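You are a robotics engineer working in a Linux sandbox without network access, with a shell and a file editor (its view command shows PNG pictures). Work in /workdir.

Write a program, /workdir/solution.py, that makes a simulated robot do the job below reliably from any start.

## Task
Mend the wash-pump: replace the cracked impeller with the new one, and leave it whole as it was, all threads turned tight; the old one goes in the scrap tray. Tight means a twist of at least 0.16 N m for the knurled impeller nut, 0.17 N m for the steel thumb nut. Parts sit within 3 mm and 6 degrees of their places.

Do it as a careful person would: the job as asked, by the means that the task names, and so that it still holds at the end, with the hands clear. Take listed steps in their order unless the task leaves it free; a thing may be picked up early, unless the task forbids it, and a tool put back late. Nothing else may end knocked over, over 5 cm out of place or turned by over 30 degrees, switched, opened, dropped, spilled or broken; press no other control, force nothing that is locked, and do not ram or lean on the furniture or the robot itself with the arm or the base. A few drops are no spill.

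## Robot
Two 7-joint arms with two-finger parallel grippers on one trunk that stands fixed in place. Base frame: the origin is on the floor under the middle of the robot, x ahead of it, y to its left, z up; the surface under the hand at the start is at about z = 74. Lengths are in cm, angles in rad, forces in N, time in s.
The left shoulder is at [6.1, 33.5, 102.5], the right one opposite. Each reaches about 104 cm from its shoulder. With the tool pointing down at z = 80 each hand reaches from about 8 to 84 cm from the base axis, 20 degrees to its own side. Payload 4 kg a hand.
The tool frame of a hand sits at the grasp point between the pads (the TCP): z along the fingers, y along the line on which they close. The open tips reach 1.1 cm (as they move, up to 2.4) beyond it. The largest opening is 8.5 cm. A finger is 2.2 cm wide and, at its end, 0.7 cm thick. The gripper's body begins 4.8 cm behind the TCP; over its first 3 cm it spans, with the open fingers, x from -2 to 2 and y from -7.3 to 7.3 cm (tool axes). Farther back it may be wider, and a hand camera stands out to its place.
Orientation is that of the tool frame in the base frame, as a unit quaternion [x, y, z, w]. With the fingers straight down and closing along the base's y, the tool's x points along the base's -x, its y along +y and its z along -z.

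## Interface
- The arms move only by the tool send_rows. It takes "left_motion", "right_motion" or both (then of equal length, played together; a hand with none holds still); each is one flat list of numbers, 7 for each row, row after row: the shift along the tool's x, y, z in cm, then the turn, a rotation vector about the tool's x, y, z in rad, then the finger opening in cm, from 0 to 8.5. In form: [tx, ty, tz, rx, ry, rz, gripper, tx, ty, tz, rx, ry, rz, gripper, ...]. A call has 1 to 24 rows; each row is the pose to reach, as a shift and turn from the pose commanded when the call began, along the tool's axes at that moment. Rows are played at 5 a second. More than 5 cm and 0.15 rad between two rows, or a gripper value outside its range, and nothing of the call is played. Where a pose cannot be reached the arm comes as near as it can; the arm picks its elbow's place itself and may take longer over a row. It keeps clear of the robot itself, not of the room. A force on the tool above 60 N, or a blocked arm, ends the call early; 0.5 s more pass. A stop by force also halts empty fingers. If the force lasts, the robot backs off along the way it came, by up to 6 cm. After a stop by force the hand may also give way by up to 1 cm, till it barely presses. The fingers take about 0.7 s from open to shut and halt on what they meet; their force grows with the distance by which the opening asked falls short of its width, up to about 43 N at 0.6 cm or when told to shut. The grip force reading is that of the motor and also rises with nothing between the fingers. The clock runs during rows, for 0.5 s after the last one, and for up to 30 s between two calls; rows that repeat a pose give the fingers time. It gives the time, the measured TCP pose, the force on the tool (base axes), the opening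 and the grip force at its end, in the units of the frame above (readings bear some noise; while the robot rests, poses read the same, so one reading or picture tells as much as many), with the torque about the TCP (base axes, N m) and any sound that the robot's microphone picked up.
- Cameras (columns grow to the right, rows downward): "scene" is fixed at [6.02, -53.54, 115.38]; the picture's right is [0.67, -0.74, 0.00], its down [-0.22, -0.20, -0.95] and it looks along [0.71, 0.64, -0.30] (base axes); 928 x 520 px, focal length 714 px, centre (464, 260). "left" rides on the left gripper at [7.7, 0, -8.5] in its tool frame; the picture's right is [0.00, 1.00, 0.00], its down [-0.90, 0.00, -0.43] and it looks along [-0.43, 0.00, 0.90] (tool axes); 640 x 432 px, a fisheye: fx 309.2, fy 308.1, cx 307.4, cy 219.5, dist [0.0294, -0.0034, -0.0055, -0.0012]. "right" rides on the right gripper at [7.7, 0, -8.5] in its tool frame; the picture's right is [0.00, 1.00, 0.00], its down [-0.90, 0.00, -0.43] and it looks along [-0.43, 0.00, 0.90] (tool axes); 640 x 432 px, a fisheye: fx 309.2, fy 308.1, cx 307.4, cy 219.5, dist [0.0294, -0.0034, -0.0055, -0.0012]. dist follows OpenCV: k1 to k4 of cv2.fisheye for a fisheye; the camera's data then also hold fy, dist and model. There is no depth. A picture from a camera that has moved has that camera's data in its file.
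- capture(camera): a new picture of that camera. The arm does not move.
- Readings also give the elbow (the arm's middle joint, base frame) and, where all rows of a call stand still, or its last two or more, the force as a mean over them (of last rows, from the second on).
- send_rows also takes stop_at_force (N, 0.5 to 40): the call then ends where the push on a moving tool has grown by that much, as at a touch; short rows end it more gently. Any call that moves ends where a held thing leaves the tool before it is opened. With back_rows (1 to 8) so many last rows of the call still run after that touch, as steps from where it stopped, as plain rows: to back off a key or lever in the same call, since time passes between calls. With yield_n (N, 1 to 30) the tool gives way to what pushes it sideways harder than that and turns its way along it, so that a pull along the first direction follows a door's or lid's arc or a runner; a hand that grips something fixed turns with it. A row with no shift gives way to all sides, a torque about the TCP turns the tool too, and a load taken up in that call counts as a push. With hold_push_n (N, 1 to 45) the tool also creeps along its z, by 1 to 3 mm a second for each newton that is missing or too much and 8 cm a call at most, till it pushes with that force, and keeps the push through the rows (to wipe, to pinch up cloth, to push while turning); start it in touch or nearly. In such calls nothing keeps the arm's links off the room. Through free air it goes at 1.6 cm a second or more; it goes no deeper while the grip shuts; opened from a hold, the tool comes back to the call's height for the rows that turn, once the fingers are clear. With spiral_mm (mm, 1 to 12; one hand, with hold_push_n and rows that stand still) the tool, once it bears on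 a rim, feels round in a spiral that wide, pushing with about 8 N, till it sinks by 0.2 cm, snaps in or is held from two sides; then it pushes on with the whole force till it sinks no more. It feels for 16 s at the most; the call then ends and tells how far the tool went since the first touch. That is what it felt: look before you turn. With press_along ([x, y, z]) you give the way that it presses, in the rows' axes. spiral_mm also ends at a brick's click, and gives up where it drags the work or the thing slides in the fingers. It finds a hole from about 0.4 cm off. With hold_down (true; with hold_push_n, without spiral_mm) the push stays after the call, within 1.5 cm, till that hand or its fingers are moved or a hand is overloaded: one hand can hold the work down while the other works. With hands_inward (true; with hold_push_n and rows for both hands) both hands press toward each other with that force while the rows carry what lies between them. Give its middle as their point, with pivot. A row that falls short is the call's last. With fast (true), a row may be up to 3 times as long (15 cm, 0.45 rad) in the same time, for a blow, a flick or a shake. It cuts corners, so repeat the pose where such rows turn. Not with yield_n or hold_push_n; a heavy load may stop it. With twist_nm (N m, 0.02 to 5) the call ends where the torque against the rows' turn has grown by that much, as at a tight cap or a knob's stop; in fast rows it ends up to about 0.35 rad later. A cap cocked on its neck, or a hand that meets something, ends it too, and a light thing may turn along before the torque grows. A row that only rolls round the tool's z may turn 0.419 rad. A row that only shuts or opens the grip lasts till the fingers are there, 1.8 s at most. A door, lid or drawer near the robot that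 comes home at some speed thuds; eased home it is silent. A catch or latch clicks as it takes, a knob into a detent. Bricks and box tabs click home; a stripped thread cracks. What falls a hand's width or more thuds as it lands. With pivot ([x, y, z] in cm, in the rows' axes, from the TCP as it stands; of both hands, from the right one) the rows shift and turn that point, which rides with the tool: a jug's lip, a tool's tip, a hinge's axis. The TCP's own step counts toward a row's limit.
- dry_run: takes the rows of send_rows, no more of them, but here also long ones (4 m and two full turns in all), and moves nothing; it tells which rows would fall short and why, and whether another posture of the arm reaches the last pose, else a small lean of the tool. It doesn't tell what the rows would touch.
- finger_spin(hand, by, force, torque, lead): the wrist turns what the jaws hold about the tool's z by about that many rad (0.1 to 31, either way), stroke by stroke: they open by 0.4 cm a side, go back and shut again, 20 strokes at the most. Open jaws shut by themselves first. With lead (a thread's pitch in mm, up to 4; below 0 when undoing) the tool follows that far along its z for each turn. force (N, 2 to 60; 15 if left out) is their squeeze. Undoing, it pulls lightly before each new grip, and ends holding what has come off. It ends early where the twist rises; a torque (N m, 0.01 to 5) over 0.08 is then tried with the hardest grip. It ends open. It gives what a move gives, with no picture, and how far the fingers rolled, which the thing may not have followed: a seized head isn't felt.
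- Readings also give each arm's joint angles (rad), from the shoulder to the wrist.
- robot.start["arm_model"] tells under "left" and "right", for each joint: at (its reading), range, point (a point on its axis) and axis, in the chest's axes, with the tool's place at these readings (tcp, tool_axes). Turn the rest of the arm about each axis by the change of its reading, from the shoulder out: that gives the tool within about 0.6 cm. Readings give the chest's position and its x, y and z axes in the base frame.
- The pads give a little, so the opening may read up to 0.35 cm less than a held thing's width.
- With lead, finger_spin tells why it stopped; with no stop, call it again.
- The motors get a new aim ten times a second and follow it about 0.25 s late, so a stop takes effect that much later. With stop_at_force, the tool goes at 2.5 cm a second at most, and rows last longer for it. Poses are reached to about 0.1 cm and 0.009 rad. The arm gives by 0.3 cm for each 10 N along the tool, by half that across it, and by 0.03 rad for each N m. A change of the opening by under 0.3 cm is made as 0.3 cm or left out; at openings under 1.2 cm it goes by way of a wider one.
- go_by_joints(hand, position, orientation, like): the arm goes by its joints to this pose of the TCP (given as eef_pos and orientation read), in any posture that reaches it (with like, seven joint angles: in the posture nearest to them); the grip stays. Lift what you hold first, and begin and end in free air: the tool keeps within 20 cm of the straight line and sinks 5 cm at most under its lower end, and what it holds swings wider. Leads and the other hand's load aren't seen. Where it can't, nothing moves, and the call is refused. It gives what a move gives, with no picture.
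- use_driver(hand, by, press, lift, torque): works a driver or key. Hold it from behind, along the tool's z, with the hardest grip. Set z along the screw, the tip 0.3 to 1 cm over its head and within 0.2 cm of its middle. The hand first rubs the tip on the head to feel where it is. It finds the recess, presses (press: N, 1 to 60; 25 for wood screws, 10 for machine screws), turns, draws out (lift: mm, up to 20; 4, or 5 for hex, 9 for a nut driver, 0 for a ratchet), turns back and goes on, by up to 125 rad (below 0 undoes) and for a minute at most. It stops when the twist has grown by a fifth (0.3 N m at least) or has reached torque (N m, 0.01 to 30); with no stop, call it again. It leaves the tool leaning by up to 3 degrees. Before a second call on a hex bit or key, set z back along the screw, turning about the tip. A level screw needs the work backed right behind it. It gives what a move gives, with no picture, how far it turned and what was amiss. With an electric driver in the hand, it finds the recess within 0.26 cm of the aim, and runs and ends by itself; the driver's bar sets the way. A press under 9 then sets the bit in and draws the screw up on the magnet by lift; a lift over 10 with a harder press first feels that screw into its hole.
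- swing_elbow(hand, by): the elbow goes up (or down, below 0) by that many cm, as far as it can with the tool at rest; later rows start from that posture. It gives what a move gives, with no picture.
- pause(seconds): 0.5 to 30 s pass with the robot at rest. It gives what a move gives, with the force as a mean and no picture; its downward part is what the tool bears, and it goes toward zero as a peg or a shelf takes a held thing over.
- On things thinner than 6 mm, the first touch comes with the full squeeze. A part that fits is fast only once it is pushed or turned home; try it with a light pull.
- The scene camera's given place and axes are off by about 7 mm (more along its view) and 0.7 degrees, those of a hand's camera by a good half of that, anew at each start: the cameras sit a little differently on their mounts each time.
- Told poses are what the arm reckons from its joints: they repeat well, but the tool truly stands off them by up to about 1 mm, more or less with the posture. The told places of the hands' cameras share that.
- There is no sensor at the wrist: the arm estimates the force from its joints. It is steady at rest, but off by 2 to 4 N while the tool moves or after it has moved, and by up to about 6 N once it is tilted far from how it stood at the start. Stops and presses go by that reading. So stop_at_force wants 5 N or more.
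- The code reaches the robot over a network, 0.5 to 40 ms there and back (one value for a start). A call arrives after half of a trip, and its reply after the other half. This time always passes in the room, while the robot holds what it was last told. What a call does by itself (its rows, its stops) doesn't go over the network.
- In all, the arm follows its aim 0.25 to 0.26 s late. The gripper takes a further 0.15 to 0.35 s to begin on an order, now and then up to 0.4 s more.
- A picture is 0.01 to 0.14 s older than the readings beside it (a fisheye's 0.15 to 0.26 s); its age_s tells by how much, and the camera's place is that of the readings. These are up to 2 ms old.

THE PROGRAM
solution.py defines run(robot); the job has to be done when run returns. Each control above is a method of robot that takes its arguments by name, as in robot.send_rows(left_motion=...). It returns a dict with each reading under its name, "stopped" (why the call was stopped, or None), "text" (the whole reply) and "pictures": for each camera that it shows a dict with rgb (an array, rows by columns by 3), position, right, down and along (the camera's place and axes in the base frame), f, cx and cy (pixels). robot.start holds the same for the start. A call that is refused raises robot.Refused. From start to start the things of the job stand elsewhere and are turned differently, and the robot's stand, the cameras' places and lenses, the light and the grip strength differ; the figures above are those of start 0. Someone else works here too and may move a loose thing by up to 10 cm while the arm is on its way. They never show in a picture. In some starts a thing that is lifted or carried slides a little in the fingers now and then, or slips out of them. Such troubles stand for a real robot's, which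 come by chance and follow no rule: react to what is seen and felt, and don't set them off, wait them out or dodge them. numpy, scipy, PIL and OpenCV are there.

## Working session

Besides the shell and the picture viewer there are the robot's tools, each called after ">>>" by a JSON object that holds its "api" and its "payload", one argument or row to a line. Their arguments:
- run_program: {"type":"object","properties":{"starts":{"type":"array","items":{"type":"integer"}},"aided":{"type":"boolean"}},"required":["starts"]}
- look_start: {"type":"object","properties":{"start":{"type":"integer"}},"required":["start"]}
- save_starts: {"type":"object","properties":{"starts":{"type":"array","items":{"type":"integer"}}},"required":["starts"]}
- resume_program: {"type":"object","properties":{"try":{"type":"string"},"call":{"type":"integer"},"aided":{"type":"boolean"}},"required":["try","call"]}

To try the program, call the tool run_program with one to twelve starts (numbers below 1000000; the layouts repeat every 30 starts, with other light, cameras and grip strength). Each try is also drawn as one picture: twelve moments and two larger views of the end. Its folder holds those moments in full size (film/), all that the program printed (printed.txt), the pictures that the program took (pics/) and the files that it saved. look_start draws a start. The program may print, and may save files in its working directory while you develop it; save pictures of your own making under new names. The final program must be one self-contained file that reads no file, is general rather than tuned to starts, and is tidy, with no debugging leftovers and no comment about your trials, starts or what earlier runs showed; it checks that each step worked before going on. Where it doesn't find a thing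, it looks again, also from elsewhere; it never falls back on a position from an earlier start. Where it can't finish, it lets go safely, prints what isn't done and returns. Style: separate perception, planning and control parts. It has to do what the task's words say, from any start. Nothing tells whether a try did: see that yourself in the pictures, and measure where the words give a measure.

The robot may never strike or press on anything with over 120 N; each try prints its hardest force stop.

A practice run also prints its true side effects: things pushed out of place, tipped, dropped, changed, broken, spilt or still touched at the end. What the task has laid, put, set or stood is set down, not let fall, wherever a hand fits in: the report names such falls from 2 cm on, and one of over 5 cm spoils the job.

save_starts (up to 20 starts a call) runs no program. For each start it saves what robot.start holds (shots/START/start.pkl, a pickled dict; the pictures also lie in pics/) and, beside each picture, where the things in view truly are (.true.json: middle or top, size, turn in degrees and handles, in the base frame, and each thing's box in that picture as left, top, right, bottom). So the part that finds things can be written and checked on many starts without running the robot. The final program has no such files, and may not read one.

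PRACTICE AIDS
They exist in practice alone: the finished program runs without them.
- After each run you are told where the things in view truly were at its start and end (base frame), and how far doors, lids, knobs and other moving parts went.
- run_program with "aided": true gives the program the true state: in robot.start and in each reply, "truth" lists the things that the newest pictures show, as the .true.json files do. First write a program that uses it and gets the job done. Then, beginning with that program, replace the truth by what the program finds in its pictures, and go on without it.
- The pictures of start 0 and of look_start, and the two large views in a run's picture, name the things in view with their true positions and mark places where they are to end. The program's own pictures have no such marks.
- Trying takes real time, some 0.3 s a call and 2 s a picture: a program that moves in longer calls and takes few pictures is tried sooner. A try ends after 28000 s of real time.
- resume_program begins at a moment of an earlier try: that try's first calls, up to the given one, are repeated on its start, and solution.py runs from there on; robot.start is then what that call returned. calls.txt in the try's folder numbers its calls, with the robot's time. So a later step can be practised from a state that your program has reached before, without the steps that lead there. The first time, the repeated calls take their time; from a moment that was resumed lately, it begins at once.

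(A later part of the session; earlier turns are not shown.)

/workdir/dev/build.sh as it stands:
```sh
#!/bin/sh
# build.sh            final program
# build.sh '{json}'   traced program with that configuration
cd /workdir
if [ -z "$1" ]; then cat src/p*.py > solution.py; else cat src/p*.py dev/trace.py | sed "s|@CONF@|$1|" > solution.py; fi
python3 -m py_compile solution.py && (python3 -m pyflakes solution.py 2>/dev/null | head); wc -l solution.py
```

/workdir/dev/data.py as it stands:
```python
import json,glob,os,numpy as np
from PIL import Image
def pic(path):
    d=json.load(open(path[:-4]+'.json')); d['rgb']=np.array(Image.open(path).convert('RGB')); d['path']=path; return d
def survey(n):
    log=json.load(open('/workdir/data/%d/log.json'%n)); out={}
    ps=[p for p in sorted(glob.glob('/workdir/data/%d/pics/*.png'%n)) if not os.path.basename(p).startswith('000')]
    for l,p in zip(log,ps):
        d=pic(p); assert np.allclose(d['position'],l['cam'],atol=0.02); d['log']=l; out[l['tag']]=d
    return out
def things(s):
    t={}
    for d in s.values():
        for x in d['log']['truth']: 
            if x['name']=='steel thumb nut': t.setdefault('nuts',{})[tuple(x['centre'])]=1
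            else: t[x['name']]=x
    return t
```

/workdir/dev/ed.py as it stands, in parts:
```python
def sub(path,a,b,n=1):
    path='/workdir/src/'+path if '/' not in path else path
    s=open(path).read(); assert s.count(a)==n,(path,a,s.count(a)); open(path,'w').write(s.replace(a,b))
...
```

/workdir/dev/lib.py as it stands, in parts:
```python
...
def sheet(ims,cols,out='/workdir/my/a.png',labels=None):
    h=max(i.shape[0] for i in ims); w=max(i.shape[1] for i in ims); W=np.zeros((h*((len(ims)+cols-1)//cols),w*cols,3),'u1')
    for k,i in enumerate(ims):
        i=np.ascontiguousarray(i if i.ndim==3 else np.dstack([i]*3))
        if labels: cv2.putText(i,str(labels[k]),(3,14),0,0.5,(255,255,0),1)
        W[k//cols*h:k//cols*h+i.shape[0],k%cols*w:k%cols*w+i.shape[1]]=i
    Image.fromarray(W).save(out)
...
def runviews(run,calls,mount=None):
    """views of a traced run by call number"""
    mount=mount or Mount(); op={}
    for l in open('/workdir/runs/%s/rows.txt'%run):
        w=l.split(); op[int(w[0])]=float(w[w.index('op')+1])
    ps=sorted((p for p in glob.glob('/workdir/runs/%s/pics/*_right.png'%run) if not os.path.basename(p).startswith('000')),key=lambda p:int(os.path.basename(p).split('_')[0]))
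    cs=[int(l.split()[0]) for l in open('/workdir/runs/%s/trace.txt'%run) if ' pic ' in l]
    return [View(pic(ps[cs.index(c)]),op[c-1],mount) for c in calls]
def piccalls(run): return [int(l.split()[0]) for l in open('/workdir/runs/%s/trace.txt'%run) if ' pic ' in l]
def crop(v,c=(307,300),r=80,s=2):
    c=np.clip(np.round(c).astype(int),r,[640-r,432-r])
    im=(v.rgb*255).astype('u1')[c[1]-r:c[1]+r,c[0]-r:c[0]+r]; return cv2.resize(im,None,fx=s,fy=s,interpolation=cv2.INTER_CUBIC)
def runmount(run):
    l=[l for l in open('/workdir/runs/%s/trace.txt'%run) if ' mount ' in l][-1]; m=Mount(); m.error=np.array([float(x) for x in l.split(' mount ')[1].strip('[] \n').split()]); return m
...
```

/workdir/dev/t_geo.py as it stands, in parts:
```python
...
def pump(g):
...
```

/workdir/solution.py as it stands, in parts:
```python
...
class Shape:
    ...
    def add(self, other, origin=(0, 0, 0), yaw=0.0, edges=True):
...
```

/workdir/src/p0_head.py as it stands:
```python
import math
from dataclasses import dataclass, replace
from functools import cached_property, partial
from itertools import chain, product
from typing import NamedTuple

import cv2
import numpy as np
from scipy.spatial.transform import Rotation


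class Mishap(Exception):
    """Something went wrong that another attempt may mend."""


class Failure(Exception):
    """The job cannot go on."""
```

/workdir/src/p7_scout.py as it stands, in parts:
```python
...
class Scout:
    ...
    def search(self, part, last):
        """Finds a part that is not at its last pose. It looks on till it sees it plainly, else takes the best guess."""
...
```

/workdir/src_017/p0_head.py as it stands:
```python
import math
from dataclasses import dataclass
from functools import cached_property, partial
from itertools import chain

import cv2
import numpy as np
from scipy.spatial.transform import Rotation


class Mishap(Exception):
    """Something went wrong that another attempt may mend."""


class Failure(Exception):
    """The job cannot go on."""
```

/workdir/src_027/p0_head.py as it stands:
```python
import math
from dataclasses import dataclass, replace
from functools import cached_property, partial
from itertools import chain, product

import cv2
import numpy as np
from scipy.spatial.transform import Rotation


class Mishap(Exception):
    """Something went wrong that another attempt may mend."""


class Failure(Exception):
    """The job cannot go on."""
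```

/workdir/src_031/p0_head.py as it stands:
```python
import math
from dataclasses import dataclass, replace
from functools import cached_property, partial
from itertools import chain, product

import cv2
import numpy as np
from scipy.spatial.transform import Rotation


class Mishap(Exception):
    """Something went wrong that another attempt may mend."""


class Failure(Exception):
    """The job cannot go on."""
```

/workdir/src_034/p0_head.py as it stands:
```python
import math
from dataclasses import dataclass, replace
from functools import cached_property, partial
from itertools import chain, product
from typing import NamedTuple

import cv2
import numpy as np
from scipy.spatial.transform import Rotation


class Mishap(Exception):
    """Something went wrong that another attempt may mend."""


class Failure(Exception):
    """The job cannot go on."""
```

```bash
cd /workdir; for s in 1 14; do echo "--- $s"; grep -v "  fit\|  pic\|seat_score\|calibrate\|study_pump\|turn_nut\|track_pump\|hover_\|fitting_st\|check_round\|  found\|back_off\|swing\|unwind" runs/037_start$s/trace.txt | grep -A7 "SLID" | grep -v "close_on\|^--" | cut -c1-165 | head -62; done
```

```text
--- 1
  90  161.2 SLID thumb nut 1 by 0.52 op 1.93
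 104  177.1 search thumb nut 1 P[57.84 -20.66 85.63] -133.6/0.4 -> None None lie 0 true [56.7, -10.8, 84.9] -83/0
 116  191.5 recover thumb nut 1 -> None 
 129  208.2 pulls_free  -> True p[57.85, -20.7, 87.91] F[0.3, -1.2, -0.2] op 2.48 43.1 turns 7.73 true [57.8, -20.8, 85.7] -53/0
 131  214.6 lift 2.210 -> None p[57.8, -20.65, 90.21] F[-0.2, 0.0, -1.0] op 2.48 42.9 turns 7.73 true [57.8, -20.8, 88.0] 37/1
 133  222.0 lower_onto 74.000 -> 0.106 p[65.61, -26.8, 76.89] F[-0.3, -0.5, 0.4] op 2.48 42.9 turns 7.73 true [65.6, -26.9, 74.7] 37/1
 137  225.3 sees_standing thumb nut 1 -> True P[65.58 -26.79 74.00] -133.6/0.0 lie 0 true [65.6, -26.9, 74.7] 37/0
 275  503.4 SLID cover by 1.31 op 3.48
 276  506.3 lift 3.380 -> None p[60.1, -15.48, 93.92] F[0.2, 0.3, -0.7] op 3.48 38.0 true [60.3, -15.4, 89.6] -83/0
 280  515.6 lower_onto 74.000 -> 1.296 p[63.28, 1.68, 80.89] F[-0.2, -0.6, 0.0] op 3.44 37.5 true [63.6, 1.7, 76.6] -82/0
 282  516.6 slide_seen  -> nan 
 286  519.8 sees_standing cover -> True P[63.16 1.71 74.00] -171.8/0.0 lie 0 true [63.5, 1.7, 76.6] -82/0
 286  519.8 put_down cover [63.20 1.60 74.00] -> None 
 286  519.8 == STEP 6 take off the diffuser ring (868 s)
 300  535.2 SLID diffuser ring by 1.46 op 5.4
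 314  553.2 search diffuser ring P[60.02 -15.43 83.07] -173.1/0.2 -> None None lie 0 true [60.2, -15.5, 82.6] -83/0
 326  567.1 recover diffuser ring -> None 
 338  584.9 lift 6.760 -> None p[60.08, -15.42, 90.82] F[-0.3, -0.4, -0.4] op 6.0 25.0 true [60.1, -15.5, 89.4] -83/0
 344  595.7 lower_onto 74.000 -> -0.015 p[71.34, -9.56, 76.43] F[-0.6, -0.3, 0.4] op 6.0 25.0 true [71.4, -9.6, 75.0] -53/0
 348  598.8 sees_standing diffuser ring -> True P[71.27 -9.55 74.00] -143.0/0.0 lie 0 true [71.3, -9.6, 75.0] -53/0
 348  598.8 put_down diffuser ring [71.20 -9.60 74.00] -> None 
 414  725.6 SLID knurled impeller nut by 0.61 op 1.76
 458  790.0 search knurled impeller nut P[60.01 -15.37 86.23] 46.1/0.5 -> None None lie 0 
 470  825.4 recover knurled impeller nut -> None 
 526  911.8 search knurled impeller nut P[60.08 -15.33 85.25] -172.8/0.1 -> None None lie 0 
 538  948.4 recover knurled impeller nut -> None 
 589 1031.8 search knurled impeller nut P[60.09 -15.34 85.26] -172.8/0.0 -> None None lie 0 
--- 14
 106  211.8 SLID thumb nut 1 by 0.61 op 1.86
 120  227.6 search thumb nut 1 P[60.48 -13.40 85.82] 117.8/0.3 -> None None lie 0 true [59.9, -3.4, 84.9] -86/0
 132  241.8 recover thumb nut 1 -> None 
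 149  267.7 pulls_free  -> True p[60.53, -13.46, 87.99] F[-1.5, -0.1, -1.9] op 2.39 42.0 turns 7.74 true [60.5, -13.5, 85.9] 149/0
 151  270.5 lift 2.270 -> None p[60.49, -13.35, 90.31] F[-1.7, -0.5, -2.9] op 2.39 41.6 turns 7.74 true [60.4, -13.4, 88.2] 134/0
 155  280.2 lower_onto 74.000 -> -0.065 p[53.63, -18.01, 76.82] F[-1.4, -0.8, 0.7] op 2.39 42.1 turns 7.74 true [53.6, -18.0, 74.7] 134/0
 159  283.2 sees_standing thumb nut 1 -> True P[53.60 -17.98 74.00] 117.6/0.0 lie 0 true [53.6, -18.0, 74.7] 134/0
 302  582.3 SLID cover by 1.39 op 3.5
 303  585.2 lift 3.340 -> None p[63.04, -8.17, 93.98] F[-2.4, -1.7, -3.1] op 3.5 36.9 true [63.3, -8.2, 89.5] -87/0
 310  596.7 lower_onto 74.000 -> 1.376 p[62.01, -25.28, 81.07] F[-0.9, 0.0, -0.1] op 3.46 36.9 true [62.3, -25.3, 76.6] -87/0
 312  597.7 slide_seen  -> nan 
 316  601.5 sees_standing cover -> True P[62.11 -25.31 74.00] -177.0/0.0 lie 0 true [62.3, -25.3, 76.6] -87/0
 316  601.5 put_down cover [62.00 -25.20 74.00] -> None 
 316  601.5 == STEP 6 take off the diffuser ring (989 s)
 327  615.3 SLID diffuser ring by 1.53 op 5.4
 341  633.2 search diffuser ring P[63.01 -8.19 83.14] -176.6/0.1 -> None None lie 0 true [63.1, -8.2, 82.6] -86/0
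 353  647.0 recover diffuser ring -> None 
 365  664.7 lift 6.770 -> None p[63.01, -8.26, 90.82] F[-1.7, -0.2, -2.5] op 6.0 32.1 true [63.0, -8.2, 89.4] -86/0
 368  673.2 lower_onto 74.000 -> 0.012 p[60.04, 4.02, 76.43] F[0.1, -0.7, 1.2] op 6.0 32.3 true [60.0, 4.1, 75.0] -56/0
 372  676.2 sees_standing diffuser ring -> True P[60.03 4.07 74.00] -146.3/0.0 lie 0 true [60.0, 4.1, 75.0] -56/0
 372  676.2 put_down diffuser ring [60.00 4.00 74.00] -> None 
 430  801.4 SLID knurled impeller nut by 0.66 op 1.71
 444  817.9 search knurled impeller nut P[63.13 -8.31 86.36] 57.7/0.3 -> None None lie 0 true [63.1, -8.2, 85.9] 150/0
 456  831.5 recover knurled impeller nut -> None 
 464  851.5 pulls_free  -> True p[63.1, -8.18, 88.31] F[-1.6, -0.7, -0.2] op 2.28 42.3 turns 7.73 true [63.1, -8.2, 86.4] 152/0
 466  855.0 lift 1.910 -> None p[63.07, -8.25, 90.15] F[-1.7, -0.6, -1.5] op 2.28 42.0 turns 7.73 true [63.1, -8.2, 88.2] 77/1
 469  864.5 lower_onto 74.000 -> 0.050 p[71.22, -31.19, 76.59] F[-0.1, -0.7, 1.0] op 2.28 41.7 turns 7.73 true [71.2, -31.2, 74.7] 77/0
 473  867.5 sees_standing knurled impeller nut -> True P[71.19 -31.20 74.00] 57.8/0.0 lie 0 true [71.2, -31.2, 74.6] 77/0
 484  880.8 SLID thrust collar by 0.43 op 2.09
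 485  883.3 lift 3.000 -> None p[63.08, -8.26, 89.62] F[0.5, -0.2, -1.4] op 2.09 32.6 true [63.1, -8.3, 87.1] -85/0
 488  892.6 lower_onto 74.000 -> 0.418 p[53.62, 2.0, 76.9] F[-0.9, -1.3, 0.4] op 2.09 32.8 true [53.6, 2.0, 74.4] -85/0
 492  895.8 sees_standing thrust collar -> True P[53.64 1.98 74.00] -176.4/0.0 lie 0 true [53.6, 2.0, 74.4] -85/0
 492  895.8 put_down thrust collar [53.60 2.00 74.00] -> None 
 492  895.8 == STEP 9 put the cracked impeller in the scrap tray (1320 s)
 503  908.2 SLID cracked impeller by 0.57 op 0.84
 517  924.0 search cracked impeller P[63.13 -8.21 82.48] -176.5/0.4 -> None None lie 0 true [63.0, -8.2, 82.8] -81/0
 529  937.4 recover cracked impeller -> None 
 537  949.5 lift 5.120 -> None p[63.06, -8.2, 90.62] F[-0.9, -1.5, -0.6] op 1.75 36.1 true [63.0, -8.2, 87.9] -81/0
 537  949.5 scrap_stance P[0.01 0.00 3.64] -30.6/179.5 -0.472 -> [67.61 11.22 74.40] S(-2.51 0.14) 
 541  957.0 track_tray  -> True P[68.69 12.05 74.00] 71.2/0.0
 542  961.9 lower_onto 74.400 -> -0.162 p[67.23, 10.87, 78.14] F[-1.5, 0.3, 1.5] op 1.75 36.0 true [67.6, 11.1, 75.5] 161/4
 562  981.5 SLID new impeller by 0.28 op 1.75
 563  982.6 lift 0.900 -> None p[72.73, -20.15, 78.8] F[-1.2, -1.1, -2.0] op 1.75 38.7 true [72.8, -20.1, 75.8] -80/0
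 570  990.6 slide_seen  -> nan 
 576  999.2 lower_onto 81.900 -> 0.298 p[63.05, -8.19, 85.81] F[-1.0, -0.9, 2.1] op 1.75 38.7 true [63.1, -8.2, 82.8] -80/0
 580 1007.6 lower_onto 81.900 -> 0.308 p[63.09, -8.24, 85.82] F[-1.7, 0.2, 0.9] op 1.75 38.5 true [63.1, -8.2, 82.8] -80/1
 587 1018.3 lower_onto 81.900 -> 0.278 p[62.97, -8.23, 85.79] F[-1.0, -0.2, 2.8] op 1.75 38.3 true [63.0, -8.2, 82.8] -81/0
 594 1028.3 lower_onto 81.900 -> 1.003 p[63.07, -8.24, 86.53] F[-1.0, -2.1, 2.5] op 1.75 38.1 true [63.1, -8.2, 83.5] -81/4
 601 1038.8 lower_onto 81.900 -> 0.268 p[63.05, -8.3, 85.78] F[-1.3, 0.6, 2.2] op 1.75 38.2 true [63.1, -8.3, 82.8] -83/0
 691 1165.9 SLID thrust collar by 0.32 op 2.2
 692 1167.0 lift 0.900 -> None p[53.57, 2.0, 77.69] F[-0.6, -1.2, -1.7] op 2.2 32.7 true [53.5, 1.9, 75.3] -85/0
 697 1174.2 slide_seen  -> 0.070 
 703 1181.2 lower_onto 83.700 -> 0.359 p[63.09, -8.15, 86.54] F[-0.9, -0.7, 2.3] op 2.2 32.5 true [63.1, -8.3, 84.1] -85/0
 708 1187.8 lower_onto 83.700 -> 0.949 p[63.12, -8.15, 87.13] F[-2.2, -0.6, -1.2] op 2.2 32.3 true [63.1, -8.3, 84.7] -85/1
 714 1195.2 lower_onto 83.700 -> 0.307 p[63.0, -8.14, 86.49] F[-0.6, -0.5, 2.9] op 2.2 32.7 true [63.0, -8.3, 84.1] -85/1
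 719 1202.3 lower_onto 83.700 -> 0.313 p[63.09, -8.1, 86.49] F[-1.4, -0.9, 2.4] op 2.2 32.2 true [63.1, -8.2, 84.1] -85/0
 724 1209.0 lower_onto 83.700 -> 0.336 p[63.03, -8.15, 86.52] F[0.0, 1.9, 1.9] op 2.2 32.4 true [63.0, -8.3, 84.1] -85/1
 790 1292.3 SLID knurled impeller nut by 0.67 op 2.32
 791 1293.4 lift 0.900 -> None p[71.19, -31.04, 78.29] F[-1.6, 0.5, -1.2] op 2.32 28.3 turns 7.73 true [71.3, -31.2, 75.6] 78/0
 795 1300.3 slide_seen  -> nan 
 799 1304.4 lower_onto 85.250 -> 0.778 p[63.01, -8.16, 88.57] F[0.5, -1.5, 1.9] op 2.28 24.6 turns 6.00 true [63.1, -8.2, 85.9] 81/0
 806 1310.4 lower_onto 85.250 -> 0.776 p[63.05, -8.19, 88.57] F[-3.1, -0.7, 1.6] op 2.28 24.2 turns 6.00 true [63.1, -8.2, 85.9] 81/0
```

```bash
cd /workdir; python3 - <<'E'
exec(open('/workdir/dev/ed.py').read())
sub('p0_head.py','import math\n','''"""Mends the wash-pump: opens it, changes the cracked impeller for the new one, and closes it tight again.

The right arm does the work. Its hand camera finds things by fitting their known shapes to the edges in its
pictures; the finger opening, the force and the torque tell whether a part is held, seated or tight.
"""

import math
''')
E
dev/build.sh; python3 - <<'E'
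import ast,re,collections
src=open('/workdir/solution.py').read(); t=ast.parse(src)
names=set()
for n in ast.walk(t):
    if isinstance(n,(ast.FunctionDef,ast.ClassDef)): names.add(n.name)
    if isinstance(n,ast.Name) and isinstance(n.ctx,ast.Store): names.add(n.id)
    if isinstance(n,ast.Attribute) and isinstance(n.ctx,ast.Store): names.add(n.attr)
    if isinstance(n,ast.alias): names.add((n.asname or n.name).split('.')[0])
    if isinstance(n,ast.arg): names.add(n.arg)
c=collections.Counter(re.findall(r'\w+',src))
print('used once:',[n for n in names if c[n]<2])
print('max line',max(map(len,src.split('\n'))), 'open(' in src, 'truth' in src)
E
rm -rf src_038; cp -r src src_038
```

```text
2091 solution.py
used once: []
max line 120 False False
```

>>> {"api": "run_program", "payload": {
  "starts": [120,121,122,123,124,125,126,127,128,129,130,131]
}}

```text
start 120: the program ran to its end; ended at 1706 s after 992 calls; force stops 0; side effects: none; picture: runs/038_start120/film.png
truly, at the start (base frame, cm): wash pump motor middle [69.9, -7.0, 80.8], turned -147.0 degrees; diffuser ring middle [70.1, -6.8, 83.4], turned -147.0 degrees; pump cover middle [70.6, -6.7, 87.0], turned -147.0 degrees; knurled impeller nut middle [70.4, -6.6, 86.0], turned -147.0 degrees; steel thumb nut middle [73.5, -11.5, 85.7], turned -147.0 degrees; steel thumb nut middle [73.0, -1.5, 85.1], turned -147.0 degrees; steel thumb nut middle [64.6, -6.9, 86.3], turned -147.0 degrees; scrap top [65.7, 14.5, 74.4], turned -57.0 degrees; scrap tray middle [65.7, 14.5, 75.4], turned -57.0 degrees
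truly, at the end (base frame, cm): wash pump motor middle [69.8, -6.8, 80.0], turned -147.0 degrees; diffuser ring middle [70.0, -6.8, 82.6], turned -147.0 degrees; pump cover middle [70.0, -7.0, 86.2], turned -148.0 degrees; knurled impeller nut middle [69.8, -6.8, 85.1], turned 80.0 degrees; steel thumb nut middle [73.0, -11.6, 84.9], turned -163.0 degrees; steel thumb nut middle [72.5, -1.6, 84.9], turned 32.0 degrees; steel thumb nut middle [64.1, -7.1, 84.8], turned -60.0 degrees; cracked impeller middle [64.0, 13.8, 75.3], turned 112.0 degrees; scrap top [65.7, 14.6, 74.4], turned -57.0 degrees
truly, parts that move: white mailer tuck flap turns from 90 (shut) to 0 (open) degrees: -0 at the start, -0 to -0 on the way, -0 at the end; white mailer left lid wing turns from 90 (shut) to 0 (open) degrees: 0 at the start, 0 to 0 on the way, 0 at the end
The knurled impeller nut takes a twist of 0.31 N m.
The thumb nut 1 takes a twist of 0.19 N m.
The thumb nut 1 takes a twist of 0.30 N m.
The thumb nut 2 takes a twist of 0.22 N m.
The thumb nut 3 takes a twist of 0.26 N m.
The pump is mended.

start 121: the program ran to its end; ended at 1718 s after 961 calls; force stops 0; side effects: none; picture: runs/038_start121/film.png
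truly, at the start (base frame, cm): wash pump motor middle [60.1, -15.5, 80.0], turned -83.0 degrees; new impeller middle [60.4, -30.4, 74.9], turned -86.0 degrees; diffuser ring middle [60.1, -15.5, 82.6], turned -83.0 degrees; pump cover middle [60.4, -15.5, 86.2], turned -83.0 degrees; steel thumb nut middle [65.9, -14.8, 84.9], turned -83.0 degrees; steel thumb nut middle [56.7, -10.8, 84.9], turned -83.0 degrees; steel thumb nut middle [57.8, -20.8, 84.9], turned -83.0 degrees; scrap top [80.1, 12.3, 74.4], turned -73.0 degrees; scrap tray middle [80.1, 12.3, 75.4], turned -73.0 degrees
truly, at the end (base frame, cm): wash pump motor middle [60.2, -15.5, 80.0], turned -84.0 degrees; new impeller middle [60.2, -15.5, 82.8], turned -87.0 degrees; diffuser ring middle [60.3, -15.4, 82.6], turned -83.0 degrees; pump cover middle [60.5, -15.6, 86.2], turned -84.0 degrees; knurled impeller nut middle [60.2, -15.5, 85.1], turned 75.0 degrees; steel thumb nut middle [66.0, -14.9, 84.9], turned -21.0 degrees; steel thumb nut middle [56.8, -10.9, 84.9], turned 98.0 degrees; steel thumb nut middle [57.8, -20.8, 84.8], turned 90.0 degrees; cracked impeller middle [78.4, 11.0, 75.3], turned 13.0 degrees; scrap top [80.0, 12.3, 74.4], turned -73.0 degrees
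truly, parts that move: white mailer tuck flap turns from 90 (shut) to 0 (open) degrees: -0 at the start, -0 to -0 on the way, -0 at the end; white mailer left lid wing turns from 90 (shut) to 0 (open) degrees: 0 at the start, 0 to 0 on the way, 0 at the end; white mailer lid turns from 90 (shut) to 0 (open) degrees: -0 at the start, -0 to -0 on the way, -0 at the end; white mailer right lid wing turns from 90 (shut) to 0 (open) degrees: 0 at the start, 0 to 0 on the way, 0 at the end; white mailer left back ear turns from 90 (shut) to 0 (open) degrees: 0 at the start, 0 to 0 on the way, 0 at the end; white mailer back wall turns from 90 (shut) to 0 (open) degrees: -0 at the start, -0 to -0 on the way, -0 at the end
The knurled impeller nut takes a twist of 0.32 N m.
The thumb nut 1 takes a twist of 0.32 N m.
The thumb nut 2 takes a twist of 0.34 N m.
The thumb nut 3 takes a twist of 0.26 N m.
The pump is mended.

start 122: the program ran to its end; ended at 1726 s after 983 calls; force stops 0; side effects: none; picture: runs/038_start122/film.png
truly, at the start (base frame, cm): wash pump motor middle [69.0, -22.0, 80.0], turned -96.0 degrees; new impeller middle [71.1, -39.2, 74.9], turned -81.0 degrees; diffuser ring middle [69.0, -22.0, 82.6], turned -96.0 degrees; pump cover middle [69.3, -22.0, 86.2], turned -96.0 degrees; steel thumb nut middle [74.8, -22.6, 84.9], turned -96.0 degrees; steel thumb nut middle [66.7, -16.7, 84.9], turned -96.0 degrees; steel thumb nut middle [65.6, -26.7, 84.9], turned -96.0 degrees; scrap top [74.3, 5.1, 74.4], turned -79.0 degrees
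truly, at the end (base frame, cm): wash pump motor middle [68.0, -22.8, 80.0], turned -97.0 degrees; new impeller middle [68.0, -22.8, 82.8], turned -83.0 degrees; diffuser ring middle [68.1, -22.8, 82.6], turned -96.0 degrees; pump cover middle [68.2, -22.9, 86.2], turned -98.0 degrees; knurled impeller nut middle [68.0, -22.8, 85.1], turned 107.0 degrees; steel thumb nut middle [73.7, -23.5, 84.9], turned 3.0 degrees; steel thumb nut middle [65.7, -17.5, 84.9], turned -175.0 degrees; steel thumb nut middle [64.5, -27.5, 84.8], turned 75.0 degrees; cracked impeller middle [72.7, 4.7, 75.3], turned 139.0 degrees; scrap top [74.2, 5.1, 74.4], turned -79.0 degrees
truly, parts that move: white mailer left lid wing turns from 90 (shut) to 0 (open) degrees: 0 at the start, 0 to 0 on the way, 0 at the end; white mailer tuck flap turns from 90 (shut) to 0 (open) degrees: -0 at the start, -0 to -0 on the way, -0 at the end; white mailer lid turns from 90 (shut) to 0 (open) degrees: -0 at the start, -0 to -0 on the way, -0 at the end; white mailer right lid wing turns from 90 (shut) to 0 (open) degrees: 0 at the start, 0 to 0 on the way, 0 at the end; white mailer left back ear turns from 90 (shut) to 0 (open) degrees: 0 at the start, 0 to 0 on the way, 0 at the end
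The knurled impeller nut takes a twist of 0.43 N m.
The thumb nut 1 takes a twist of 0.28 N m.
The thumb nut 2 takes a twist of 0.28 N m.
The thumb nut 3 takes a twist of 0.32 N m.
The pump is mended.

start 123: the program ran to its end; ended at 1777 s after 1060 calls; force stops 0; side effects: none; picture: runs/038_start123/film.png
truly, at the start (base frame, cm): wash pump motor middle [65.4, -23.6, 80.8], turned -32.0 degrees; diffuser ring middle [65.1, -23.4, 83.4], turned -32.0 degrees; pump cover middle [64.9, -23.0, 87.0], turned -32.0 degrees; steel thumb nut middle [67.9, -18.3, 85.7], turned -32.0 degrees; steel thumb nut middle [59.1, -23.1, 85.1], turned -32.0 degrees; steel thumb nut middle [67.6, -28.4, 86.3], turned -32.0 degrees; scrap top [70.2, 6.9, 74.4], turned 53.0 degrees; scrap tray middle [70.2, 6.9, 75.4], turned 53.0 degrees
truly, at the end (base frame, cm): wash pump motor middle [65.7, -23.7, 80.0], turned -31.0 degrees; diffuser ring middle [65.7, -23.6, 82.6], turned -25.0 degrees; pump cover middle [65.9, -23.4, 86.2], turned -31.0 degrees; steel thumb nut middle [68.7, -18.7, 84.9], turned 160.0 degrees; steel thumb nut middle [59.9, -23.6, 84.9], turned 179.0 degrees; steel thumb nut middle [68.5, -28.7, 84.8], turned -178.0 degrees; cracked impeller middle [68.6, 6.1, 75.3], turned -147.0 degrees; scrap top [70.2, 6.9, 74.4], turned 53.0 degrees
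truly, parts that move: white mailer left lid wing turns from 90 (shut) to 0 (open) degrees: 0 at the start, 0 to 0 on the way, 0 at the end; white mailer tuck flap turns from 90 (shut) to 0 (open) degrees: -0 at the start, -0 to -0 on the way, -0 at the end; white mailer lid turns from 90 (shut) to 0 (open) degrees: -0 at the start, -0 to -0 on the way, -0 at the end
Trying again (new impeller: stopped in row 12 (right hand): the held thing left the tool; the commanded pose is now the measured one).
The knurled impeller nut takes a twist of 0.40 N m.
The thumb nut 1 takes a twist of 0.38 N m.
The thumb nut 2 takes a twist of 0.33 N m.
The thumb nut 3 takes a twist of 0.34 N m.
The pump is mended.

start 124: the program ran to its end; ended at 1701 s after 975 calls; force stops 0; side effects: none; picture: runs/038_start124/film.png
truly, at the start (base frame, cm): wash pump motor middle [70.2, -17.2, 80.0], turned -123.0 degrees; new impeller middle [62.8, -41.9, 74.9], turned -107.0 degrees; diffuser ring middle [70.2, -17.2, 82.6], turned -123.0 degrees; pump cover middle [70.4, -17.3, 86.2], turned -123.0 degrees; steel thumb nut middle [75.0, -20.3, 84.9], turned -123.0 degrees; steel thumb nut middle [70.5, -11.4, 84.9], turned -123.0 degrees; steel thumb nut middle [65.0, -19.9, 84.9], turned -123.0 degrees; scrap top [74.5, 7.1, 74.4], turned -87.0 degrees; scrap tray middle [74.5, 7.1, 75.4], turned -87.0 degrees
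truly, at the end (base frame, cm): wash pump motor middle [70.5, -17.1, 80.0], turned -123.0 degrees; new impeller middle [70.5, -17.2, 82.8], turned -108.0 degrees; diffuser ring middle [70.6, -17.2, 82.6], turned -123.0 degrees; pump cover middle [70.7, -17.3, 86.2], turned -123.0 degrees; steel thumb nut middle [75.4, -20.3, 84.9], turned 138.0 degrees; steel thumb nut middle [70.7, -11.3, 84.9], turned 111.0 degrees; steel thumb nut middle [65.3, -19.8, 84.8], turned 53.0 degrees; cracked impeller middle [73.2, 6.4, 75.3], turned 139.0 degrees; scrap top [74.5, 7.0, 74.4], turned -87.0 degrees
truly, parts that move: white mailer left lid wing turns from 90 (shut) to 0 (open) degrees: 0 at the start, 0 to 0 on the way, 0 at the end; white mailer tuck flap turns from 90 (shut) to 0 (open) degrees: -0 at the start, -0 to -0 on the way, -0 at the end; white mailer lid turns from 90 (shut) to 0 (open) degrees: -0 at the start, -0 to -0 on the way, -0 at the end; white mailer left back ear turns from 90 (shut) to 0 (open) degrees: 0 at the start, 0 to 0 on the way, 0 at the end; white mailer right lid wing turns from 90 (shut) to 0 (open) degrees: 0 at the start, 0 to 0 on the way, 0 at the end; white mailer back wall turns from 90 (shut) to 0 (open) degrees: -0 at the start, -0 to -0 on the way, -0 at the end
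The knurled impeller nut takes a twist of 0.35 N m.
The thumb nut 1 takes a twist of 0.30 N m.
The thumb nut 2 takes a twist of 0.37 N m.
The thumb nut 3 takes a twist of 0.39 N m.
The pump is mended.

start 125: the program ran to its end; ended at 1608 s after 937 calls; force stops 0; side effects: none; picture: runs/038_start125/film.png
truly, at the start (base frame, cm): wash pump motor middle [65.7, -28.3, 80.0], turned -109.0 degrees; new impeller middle [68.2, -42.6, 74.9], turned -105.0 degrees; diffuser ring middle [65.7, -28.3, 82.6], turned -109.0 degrees; pump cover middle [65.9, -28.4, 86.2], turned -109.0 degrees; knurled impeller nut middle [65.7, -28.3, 85.1], turned -109.0 degrees; steel thumb nut middle [71.2, -30.2, 84.9], turned -109.0 degrees; steel thumb nut middle [64.6, -22.6, 84.9], turned -109.0 degrees; steel thumb nut middle [61.3, -32.1, 84.9], turned -109.0 degrees; scrap top [66.5, 1.7, 74.4], turned -143.0 degrees
truly, at the end (base frame, cm): wash pump motor middle [65.7, -28.3, 80.0], turned -110.0 degrees; new impeller middle [65.7, -28.2, 82.8], turned -107.0 degrees; diffuser ring middle [65.7, -28.2, 82.6], turned -110.0 degrees; pump cover middle [65.9, -28.4, 86.2], turned -111.0 degrees; knurled impeller nut middle [65.7, -28.3, 85.1], turned -55.0 degrees; steel thumb nut middle [71.1, -30.2, 84.9], turned -164.0 degrees; steel thumb nut middle [64.6, -22.6, 84.9], turned 136.0 degrees; steel thumb nut middle [61.3, -32.0, 84.8], turned 91.0 degrees; cracked impeller middle [65.4, 1.1, 75.3], turned -110.0 degrees; scrap top [66.5, 1.7, 74.4], turned -143.0 degrees
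truly, parts that move: white mailer left lid wing turns from 90 (shut) to 0 (open) degrees: 0 at the start, 0 to 0 on the way, 0 at the end; white mailer tuck flap turns from 90 (shut) to 0 (open) degrees: -0 at the start, -0 to -0 on the way, -0 at the end; white mailer lid turns from 90 (shut) to 0 (open) degrees: -0 at the start, -0 to -0 on the way, -0 at the end; white mailer left back ear turns from 90 (shut) to 0 (open) degrees: 0 at the start, 0 to 0 on the way, 0 at the end; white mailer right lid wing turns from 90 (shut) to 0 (open) degrees: 0 at the start, 0 to 0 on the way, 0 at the end
The knurled impeller nut takes a twist of 0.30 N m.
The thumb nut 1 takes a twist of 0.31 N m.
The thumb nut 2 takes a twist of 0.26 N m.
The thumb nut 3 takes a twist of 0.44 N m.
The pump is mended.

start 126: the program ran to its end; ended at 1765 s after 972 calls; force stops 0; side effects: none; picture: runs/038_start126/film.png
truly, at the start (base frame, cm): wash pump motor middle [73.3, -31.7, 80.3], turned -123.0 degrees; new impeller middle [77.7, -39.6, 74.9], turned -125.0 degrees; diffuser ring middle [73.2, -31.6, 82.9], turned -123.0 degrees; pump cover middle [73.2, -31.6, 86.5], turned -123.0 degrees; knurled impeller nut middle [73.0, -31.5, 85.5], turned -123.0 degrees; steel thumb nut middle [77.9, -34.7, 85.5], turned -123.0 degrees; steel thumb nut middle [73.4, -25.8, 85.0], turned -123.0 degrees; steel thumb nut middle [67.9, -34.1, 85.0], turned -123.0 degrees; scrap top [76.0, -8.3, 74.4], turned 111.0 degrees
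truly, at the end (base frame, cm): wash pump motor middle [73.5, -31.6, 80.0], turned -123.0 degrees; diffuser ring middle [73.6, -31.6, 82.6], turned -128.0 degrees; pump cover middle [73.7, -31.8, 86.2], turned -124.0 degrees; knurled impeller nut middle [73.5, -31.6, 85.1], turned 132.0 degrees; steel thumb nut middle [78.4, -34.8, 84.9], turned -55.0 degrees; steel thumb nut middle [73.8, -25.8, 84.9], turned 172.0 degrees; steel thumb nut middle [68.4, -34.3, 84.8], turned -39.0 degrees; cracked impeller middle [74.6, -8.6, 75.3], turned 110.0 degrees; scrap top [76.0, -8.3, 74.4], turned 111.0 degrees
truly, parts that move: white mailer tuck flap turns from 90 (shut) to 0 (open) degrees: -0 at the start, -0 to -0 on the way, -0 at the end; white mailer left lid wing turns from 90 (shut) to 0 (open) degrees: 0 at the start, 0 to 0 on the way, 0 at the end
The knurled impeller nut takes a twist of 0.41 N m.
The thumb nut 1 takes a twist of 0.27 N m.
The thumb nut 2 takes a twist of 0.29 N m.
The thumb nut 3 takes a twist of 0.33 N m.
The pump is mended.

start 127: the program ran to its end; ended at 1763 s after 1007 calls; force stops 0; side effects: none; picture: runs/038_start127/film.png
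truly, at the start (base frame, cm): wash pump motor middle [67.9, -11.9, 80.8], turned -50.0 degrees; new impeller middle [62.6, -13.2, 74.9], turned -98.0 degrees; pump cover middle [68.7, -11.2, 86.9], turned -50.0 degrees; knurled impeller nut middle [68.4, -11.4, 85.9], turned -50.0 degrees; steel thumb nut middle [72.8, -7.8, 84.8], turned -50.0 degrees; steel thumb nut middle [63.0, -9.4, 86.1], turned -50.0 degrees; steel thumb nut middle [69.4, -17.1, 86.1], turned -50.0 degrees; scrap top [62.6, 18.7, 74.4], turned -113.0 degrees; scrap tray middle [62.6, 18.7, 75.4], turned -113.0 degrees
truly, at the end (base frame, cm): wash pump motor middle [68.3, -11.9, 80.0], turned -49.0 degrees; diffuser ring middle [68.3, -11.7, 82.6], turned -49.0 degrees; pump cover middle [68.6, -11.7, 86.2], turned -50.0 degrees; knurled impeller nut middle [68.3, -11.9, 85.1], turned 170.0 degrees; steel thumb nut middle [72.7, -8.1, 84.9], turned -169.0 degrees; steel thumb nut middle [62.8, -9.9, 84.9], turned 142.0 degrees; steel thumb nut middle [69.4, -17.6, 84.8], turned 104.0 degrees; cracked impeller middle [61.2, 18.0, 75.3], turned 44.0 degrees; scrap top [62.6, 18.7, 74.4], turned -113.0 degrees
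truly, parts that move: white mailer left lid wing turns from 90 (shut) to 0 (open) degrees: 0 at the start, 0 to 0 on the way, 0 at the end; white mailer tuck flap turns from 90 (shut) to 0 (open) degrees: -0 at the start, -0 to -0 on the way, -0 at the end; white mailer lid turns from 90 (shut) to 0 (open) degrees: -0 at the start, -0 to -0 on the way, -0 at the end
The knurled impeller nut takes a twist of 0.45 N m.
The thumb nut 1 takes a twist of 0.28 N m.
The thumb nut 2 takes a twist of 0.29 N m.
The thumb nut 3 takes a twist of 0.40 N m.
The pump is mended.

start 128: the program ran to its end; ended at 299 s after 162 calls; force stops 0; side effects: none; picture: runs/038_start128/film.png
truly, at the start (base frame, cm): wash pump motor middle [67.1, -29.1, 80.8], turned -88.0 degrees; new impeller middle [63.4, -35.8, 76.1], turned -55.0 degrees; diffuser ring middle [67.1, -28.8, 83.4], turned -88.0 degrees; pump cover middle [67.3, -28.4, 86.9], turned -88.0 degrees; steel thumb nut middle [72.9, -28.4, 85.6], turned -88.0 degrees; steel thumb nut middle [64.0, -23.7, 85.1], turned -88.0 degrees; steel thumb nut middle [64.3, -33.7, 86.2], turned -88.0 degrees; scrap top [70.4, -3.4, 74.4], turned 141.0 degrees; scrap tray middle [70.4, -3.4, 75.4], turned 141.0 degrees
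truly, at the end (base frame, cm): wash pump motor middle [66.2, -28.9, 80.8], turned -105.0 degrees; new impeller middle [60.8, -34.2, 76.1], turned -78.0 degrees; diffuser ring middle [66.3, -28.6, 83.4], turned -105.0 degrees; pump cover middle [66.6, -28.2, 86.9], turned -105.0 degrees; steel thumb nut middle [71.9, -29.8, 85.6], turned -105.0 degrees; steel thumb nut middle [64.8, -22.7, 85.1], turned -105.0 degrees; steel thumb nut middle [62.3, -32.4, 86.2], turned -105.0 degrees; scrap top [70.4, -3.4, 74.4], turned 141.0 degrees
Stopped: something is stuck under the pump.
Not done: make room for the work; take off the thumb nut 1; take off the thumb nut 2; take off the thumb nut 3; take off the cover; take off the diffuser ring; take off the knurled impeller nut; take off the thrust collar; put the cracked impeller in the scrap tray; fit the new impeller; fit the thrust collar; fit the knurled impeller nut; fit the diffuser ring; fit the cover; fit the thumb nut 1; fit the thumb nut 2; fit the thumb nut 3; put the pump back in its place; look over the finished pump.

start 129: the program ran to its end; ended at 1876 s after 1113 calls; force stops 0; side effects: none; picture: runs/038_start129/film.png
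truly, at the start (base frame, cm): wash pump motor middle [64.9, -28.4, 80.0], turned -108.0 degrees; new impeller middle [62.0, -38.2, 74.9], turned -74.0 degrees; diffuser ring middle [64.9, -28.4, 82.6], turned -108.0 degrees; pump cover middle [65.1, -28.5, 86.2], turned -108.0 degrees; steel thumb nut middle [70.4, -30.2, 84.9], turned -108.0 degrees; steel thumb nut middle [63.7, -22.7, 84.9], turned -108.0 degrees; steel thumb nut middle [60.6, -32.3, 84.9], turned -108.0 degrees; scrap top [66.4, 4.9, 74.4], turned 145.0 degrees
truly, at the end (base frame, cm): wash pump motor middle [65.1, -28.3, 80.0], turned -107.0 degrees; new impeller middle [65.1, -28.4, 82.8], turned -77.0 degrees; diffuser ring middle [65.2, -28.3, 82.6], turned -103.0 degrees; pump cover middle [65.4, -28.4, 86.2], turned -108.0 degrees; steel thumb nut middle [70.7, -30.1, 84.9], turned 12.0 degrees; steel thumb nut middle [63.9, -22.7, 84.9], turned 91.0 degrees; steel thumb nut middle [60.9, -32.3, 84.8], turned 16.0 degrees; cracked impeller middle [65.4, 4.2, 75.3], turned -153.0 degrees; scrap top [66.4, 4.9, 74.4], turned 145.0 degrees
truly, parts that move: white mailer left lid wing turns from 90 (shut) to 0 (open) degrees: 0 at the start, 0 to 0 on the way, 0 at the end; white mailer tuck flap turns from 90 (shut) to 0 (open) degrees: -0 at the start, -0 to -0 on the way, -0 at the end; white mailer left back ear turns from 90 (shut) to 0 (open) degrees: 0 at the start, 0 to 0 on the way, 0 at the end; white mailer lid turns from 90 (shut) to 0 (open) degrees: -0 at the start, -0 to -0 on the way, -0 at the end
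Trying again (pump: stopped in row 3 (right hand): the held thing left the tool; the commanded pose is now the measured one).
The knurled impeller nut takes a twist of 0.41 N m.
Trying again (thumb nut 1: stopped in row 10 (right hand): the held thing left the tool; the commanded pose is now the measured one).
Trying again (thumb nut 1: it is not in the fingers).
The thumb nut 1 takes a twist of 0.37 N m.
The thumb nut 2 takes a twist of 0.34 N m.
The thumb nut 3 takes a twist of 0.44 N m.
The pump is mended.

start 130: the program ran to its end; ended at 1629 s after 922 calls; force stops 0; side effects: none; picture: runs/038_start130/film.png
truly, at the start (base frame, cm): wash pump motor middle [65.1, -8.9, 80.0], turned -128.0 degrees; new impeller middle [58.9, -35.8, 74.9], turned -90.0 degrees; diffuser ring middle [65.1, -8.9, 82.6], turned -128.0 degrees; pump cover middle [65.3, -9.1, 86.2], turned -128.0 degrees; steel thumb nut middle [69.7, -12.5, 84.9], turned -128.0 degrees; steel thumb nut middle [65.9, -3.2, 84.9], turned -128.0 degrees; steel thumb nut middle [59.8, -11.1, 84.9], turned -128.0 degrees; scrap top [74.5, 17.6, 74.4], turned -92.0 degrees; scrap tray middle [74.5, 17.6, 75.4], turned -92.0 degrees
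truly, at the end (base frame, cm): wash pump motor middle [64.0, -9.8, 80.0], turned -130.0 degrees; new impeller middle [64.0, -9.7, 82.8], turned -91.0 degrees; diffuser ring middle [64.2, -9.8, 82.6], turned -129.0 degrees; pump cover middle [64.2, -9.9, 86.2], turned -131.0 degrees; steel thumb nut middle [68.5, -13.5, 84.9], turned 173.0 degrees; steel thumb nut middle [65.0, -4.0, 84.9], turned 6.0 degrees; steel thumb nut middle [58.6, -11.8, 84.8], turned 40.0 degrees; cracked impeller middle [73.8, 16.7, 75.3], turned 102.0 degrees; scrap top [74.5, 17.5, 74.4], turned -92.0 degrees
truly, parts that move: white mailer tuck flap turns from 90 (shut) to 0 (open) degrees: -0 at the start, -0 to -0 on the way, -0 at the end; white mailer left lid wing turns from 90 (shut) to 0 (open) degrees: 0 at the start, 0 to 0 on the way, 0 at the end; white mailer lid turns from 90 (shut) to 0 (open) degrees: -0 at the start, -0 to -0 on the way, -0 at the end; white mailer right lid wing turns from 90 (shut) to 0 (open) degrees: 0 at the start, 0 to 0 on the way, 0 at the end; white mailer left back ear turns from 90 (shut) to 0 (open) degrees: 0 at the start, 0 to 0 on the way, 0 at the end; white mailer back wall turns from 90 (shut) to 0 (open) degrees: -0 at the start, -0 to -0 on the way, -0 at the end
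The knurled impeller nut takes a twist of 0.50 N m.
The thumb nut 1 takes a twist of 0.31 N m.
The thumb nut 2 takes a twist of 0.33 N m.
The thumb nut 3 takes a twist of 0.31 N m.
The pump is mended.

start 131: the program ran to its end; ended at 1803 s after 1010 calls; force stops 0; side effects: none; picture: runs/038_start131/film.png
truly, at the start (base frame, cm): wash pump motor middle [63.5, 1.8, 80.0], turned -84.0 degrees; new impeller middle [61.6, -25.4, 74.9], turned -92.0 degrees; diffuser ring middle [63.5, 1.8, 82.6], turned -84.0 degrees; pump cover middle [63.8, 1.8, 86.2], turned -84.0 degrees; steel thumb nut middle [69.3, 2.4, 84.9], turned -84.0 degrees; steel thumb nut middle [60.1, 6.4, 84.9], turned -84.0 degrees; steel thumb nut middle [61.2, -3.5, 84.9], turned -84.0 degrees; scrap top [78.9, 11.4, 74.4], turned -87.0 degrees; scrap tray middle [78.9, 11.4, 75.4], turned -87.0 degrees
truly, at the end (base frame, cm): wash pump motor middle [63.9, 2.2, 80.0], turned -82.0 degrees; new impeller middle [64.0, 2.2, 82.8], turned -93.0 degrees; diffuser ring middle [64.0, 2.4, 82.6], turned -82.0 degrees; pump cover middle [64.2, 2.2, 86.2], turned -83.0 degrees; steel thumb nut middle [69.7, 3.0, 84.9], turned -174.0 degrees; steel thumb nut middle [60.4, 6.8, 84.9], turned -154.0 degrees; steel thumb nut middle [61.7, -3.1, 84.8], turned 69.0 degrees; cracked impeller middle [77.8, 10.5, 75.3], turned 175.0 degrees; scrap top [78.9, 11.4, 74.4], turned -87.0 degrees
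truly, parts that move: white mailer tuck flap turns from 90 (shut) to 0 (open) degrees: -0 at the start, -0 to -0 on the way, -0 at the end; white mailer left lid wing turns from 90 (shut) to 0 (open) degrees: 0 at the start, 0 to 0 on the way, 0 at the end; white mailer lid turns from 90 (shut) to 0 (open) degrees: -0 at the start, -0 to -0 on the way, -0 at the end; white mailer left back ear turns from 90 (shut) to 0 (open) degrees: 0 at the start, 0 to 0 on the way, 0 at the end
The knurled impeller nut takes a twist of 0.37 N m.
The thumb nut 1 takes a twist of 0.33 N m.
The thumb nut 2 takes a twist of 0.35 N m.
The thumb nut 3 takes a twist of 0.25 N m.
The pump is mended.
```

```bash
cd /workdir; ls runs/038_start123 | tr '\n' ' '; python3 - <<'E'
import glob,re
for d in sorted(glob.glob('/workdir/runs/023_*')+glob.glob('/workdir/runs/036_start2')+glob.glob('/workdir/runs/017_*')):
    try: L=open(d+'/trace.txt').read().split('\n')
    except: continue
    out=[]; on=False; pump=None
    for l in L:
        if '== STEP' in l: on='diffuser' in l; out+=['|']*on
        m=re.search(r'track_pump.*\] (\S+)/\S+ true \[.*?\] (-?\d+)/',l)
        if m: pump=(float(m.group(1)),int(m.group(2)))
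        m=re.search(r'^ *\d+ +\S+ (\w+) .*true \[.*?\] (-?\d+)/(\d+)',l)
        if on and m and m.group(1) in('close_on','lift','lower_onto','back_off','sees_standing'):
            y=int(m.group(2)); b=re.search(r'P\[.*?\] (\S+)/',l)
            out.append('%s %d%s'%(m.group(1)[:4],(y-pump[1]+180)%360-180,'(%d)'%round((float(b.group(1))-pump[0]+180)%360-180) if b else ''))
    if out: print(d[-11:],' '.join(out)[:190])
E
```

```text
calls.txt film film.png pics printed.txt solution.py /017_start0 | clos 1(0) lift 1 lowe -59 back -59 sees -59(-60)
017_start16 | clos 1(0) lift 1 lowe -60 back -60 sees -60(-60) | sees -60(-60) clos -60(-60) lift -60 lowe 1 back 1
/017_start2 | clos 0(0) lift 0 lowe -180 back -180 sees -180(-180) | sees -180(-180) clos -180(-180) lift -180 lowe 0 back 0
017_start25 | clos 1(0) lift 1 lowe 1 back 1 sees 1(0) | sees 1(0) clos 1(0) lift 1 lowe 0 back 0
017_start26 | clos 0(0) lift 0 lowe -179 back -180 sees -180(-180) | sees -180(-180) clos -180(-180) lift -180 lowe 0 back 0
/017_start3 | clos 1(0) lift 1 lowe -179 back -179 sees -179(-179) | sees -179(-179) clos -179(-179) lift -179 lowe 0 back 0
/017_start4 | clos 1(0) lift 1 lowe 1 back 1 sees 1(0) | sees 2(0) sees 2(0) clos 2(0) lift 2 lowe 2 back 2
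/017_start7 | clos 1(0) lift 1 lowe -119 back -119 sees -119(-120) | sees -119(-120) clos -119(-120) lift -119 lowe 1 back 1
/023_start0 | clos 0(0) lift 0 lowe 0 back 0 sees 0(0) | sees 0(0) clos 0(0) lift 0 lowe 0 back 0
023_start10 | clos 1(0) lift 1 lowe 1 back 1 sees 1(0) | sees 1(0) clos 1(0) lift 1 lowe 1 back 1
023_start11 | clos 1(0) lift 1 lowe 1 back 1 sees 1(0) | sees 1(1) clos 1(1) lift 1 lowe 1 back 1
023_start12 | clos 0(0) lift 0 lowe 0 back 0 sees 0(0) | sees 0(0) clos 0(0) lift 0 lowe 0 back 0
023_start13 | clos 1(0) lift 1 lowe 1 back 1 sees 1(0) | sees 1(0) clos 1(0) lift 1 lowe 5 back 5
023_start14 | clos 1(0) lift 1 lowe 1 back 1 sees 1(0) | sees 1(0) clos 1(0) lift 1 lowe 1 back 1
023_start15 | clos 0(0) lift 0 lowe 0 back 0 sees 0(0) | sees 0(-1) clos 0(-1) lift 0 lowe 1 back 1
023_start17 | clos 0(0) lift 0 lowe 1 back 1 sees 1(0) | sees 1(0) clos 1(0) lift 1 lowe 0 back 0
023_start19 | clos 0(0) lift 0 lowe 0 back 1 sees 1(0) | sees 1(1) clos 1(1) lift 1 lowe 0 back 0
023_start28 | clos 1(0) lift 1 lowe 1 back 1 sees 1(0) | sees 1(0) clos 1(0) lift 1 lowe 1 back 1
/023_start5 | clos 0(0) lift 0 lowe -1 back -1 sees -1(-1) | sees -1(-1) clos -1(-1) lift -1 lowe 0 back 0
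/023_start6 | clos 0(0) lift 0 lowe 0 back 0 sees 0(0) | sees 0(0) clos 0(0) lift 0 lowe 0 back 0
/036_start2 | clos 0(0) lift 0 lowe -15 back -15 sees -15(-15) | sees -15(-15) clos -15(-15) lift -15 lowe -1 back -1
```

```bash
cd /workdir; cat > dev/t_ring2.py <<'E'
exec(open('/workdir/dev/lib.py').read())
ims=[];lab=[]
for run in ('036_start2','037_start14','027_start50','023_start13'):
    m=runmount(run); pcs=piccalls(run); on=False
    for l in open('/workdir/runs/%s/trace.txt'%run):
        if '== STEP' in l: on='diffuser' in l; n=0
        if on and ' pic ' in l and n<3:
            n+=1
            v=runviews(run,[int(l.split()[0])],m)[0]
            ims.append(crop(v,(307,285),105,1.5)); lab.append(run[-4:]+' '+l.split()[0])
sheet(ims[:15],5,labels=lab)
E
python3 dev/t_ring2.py
```

```text
(no output)
```

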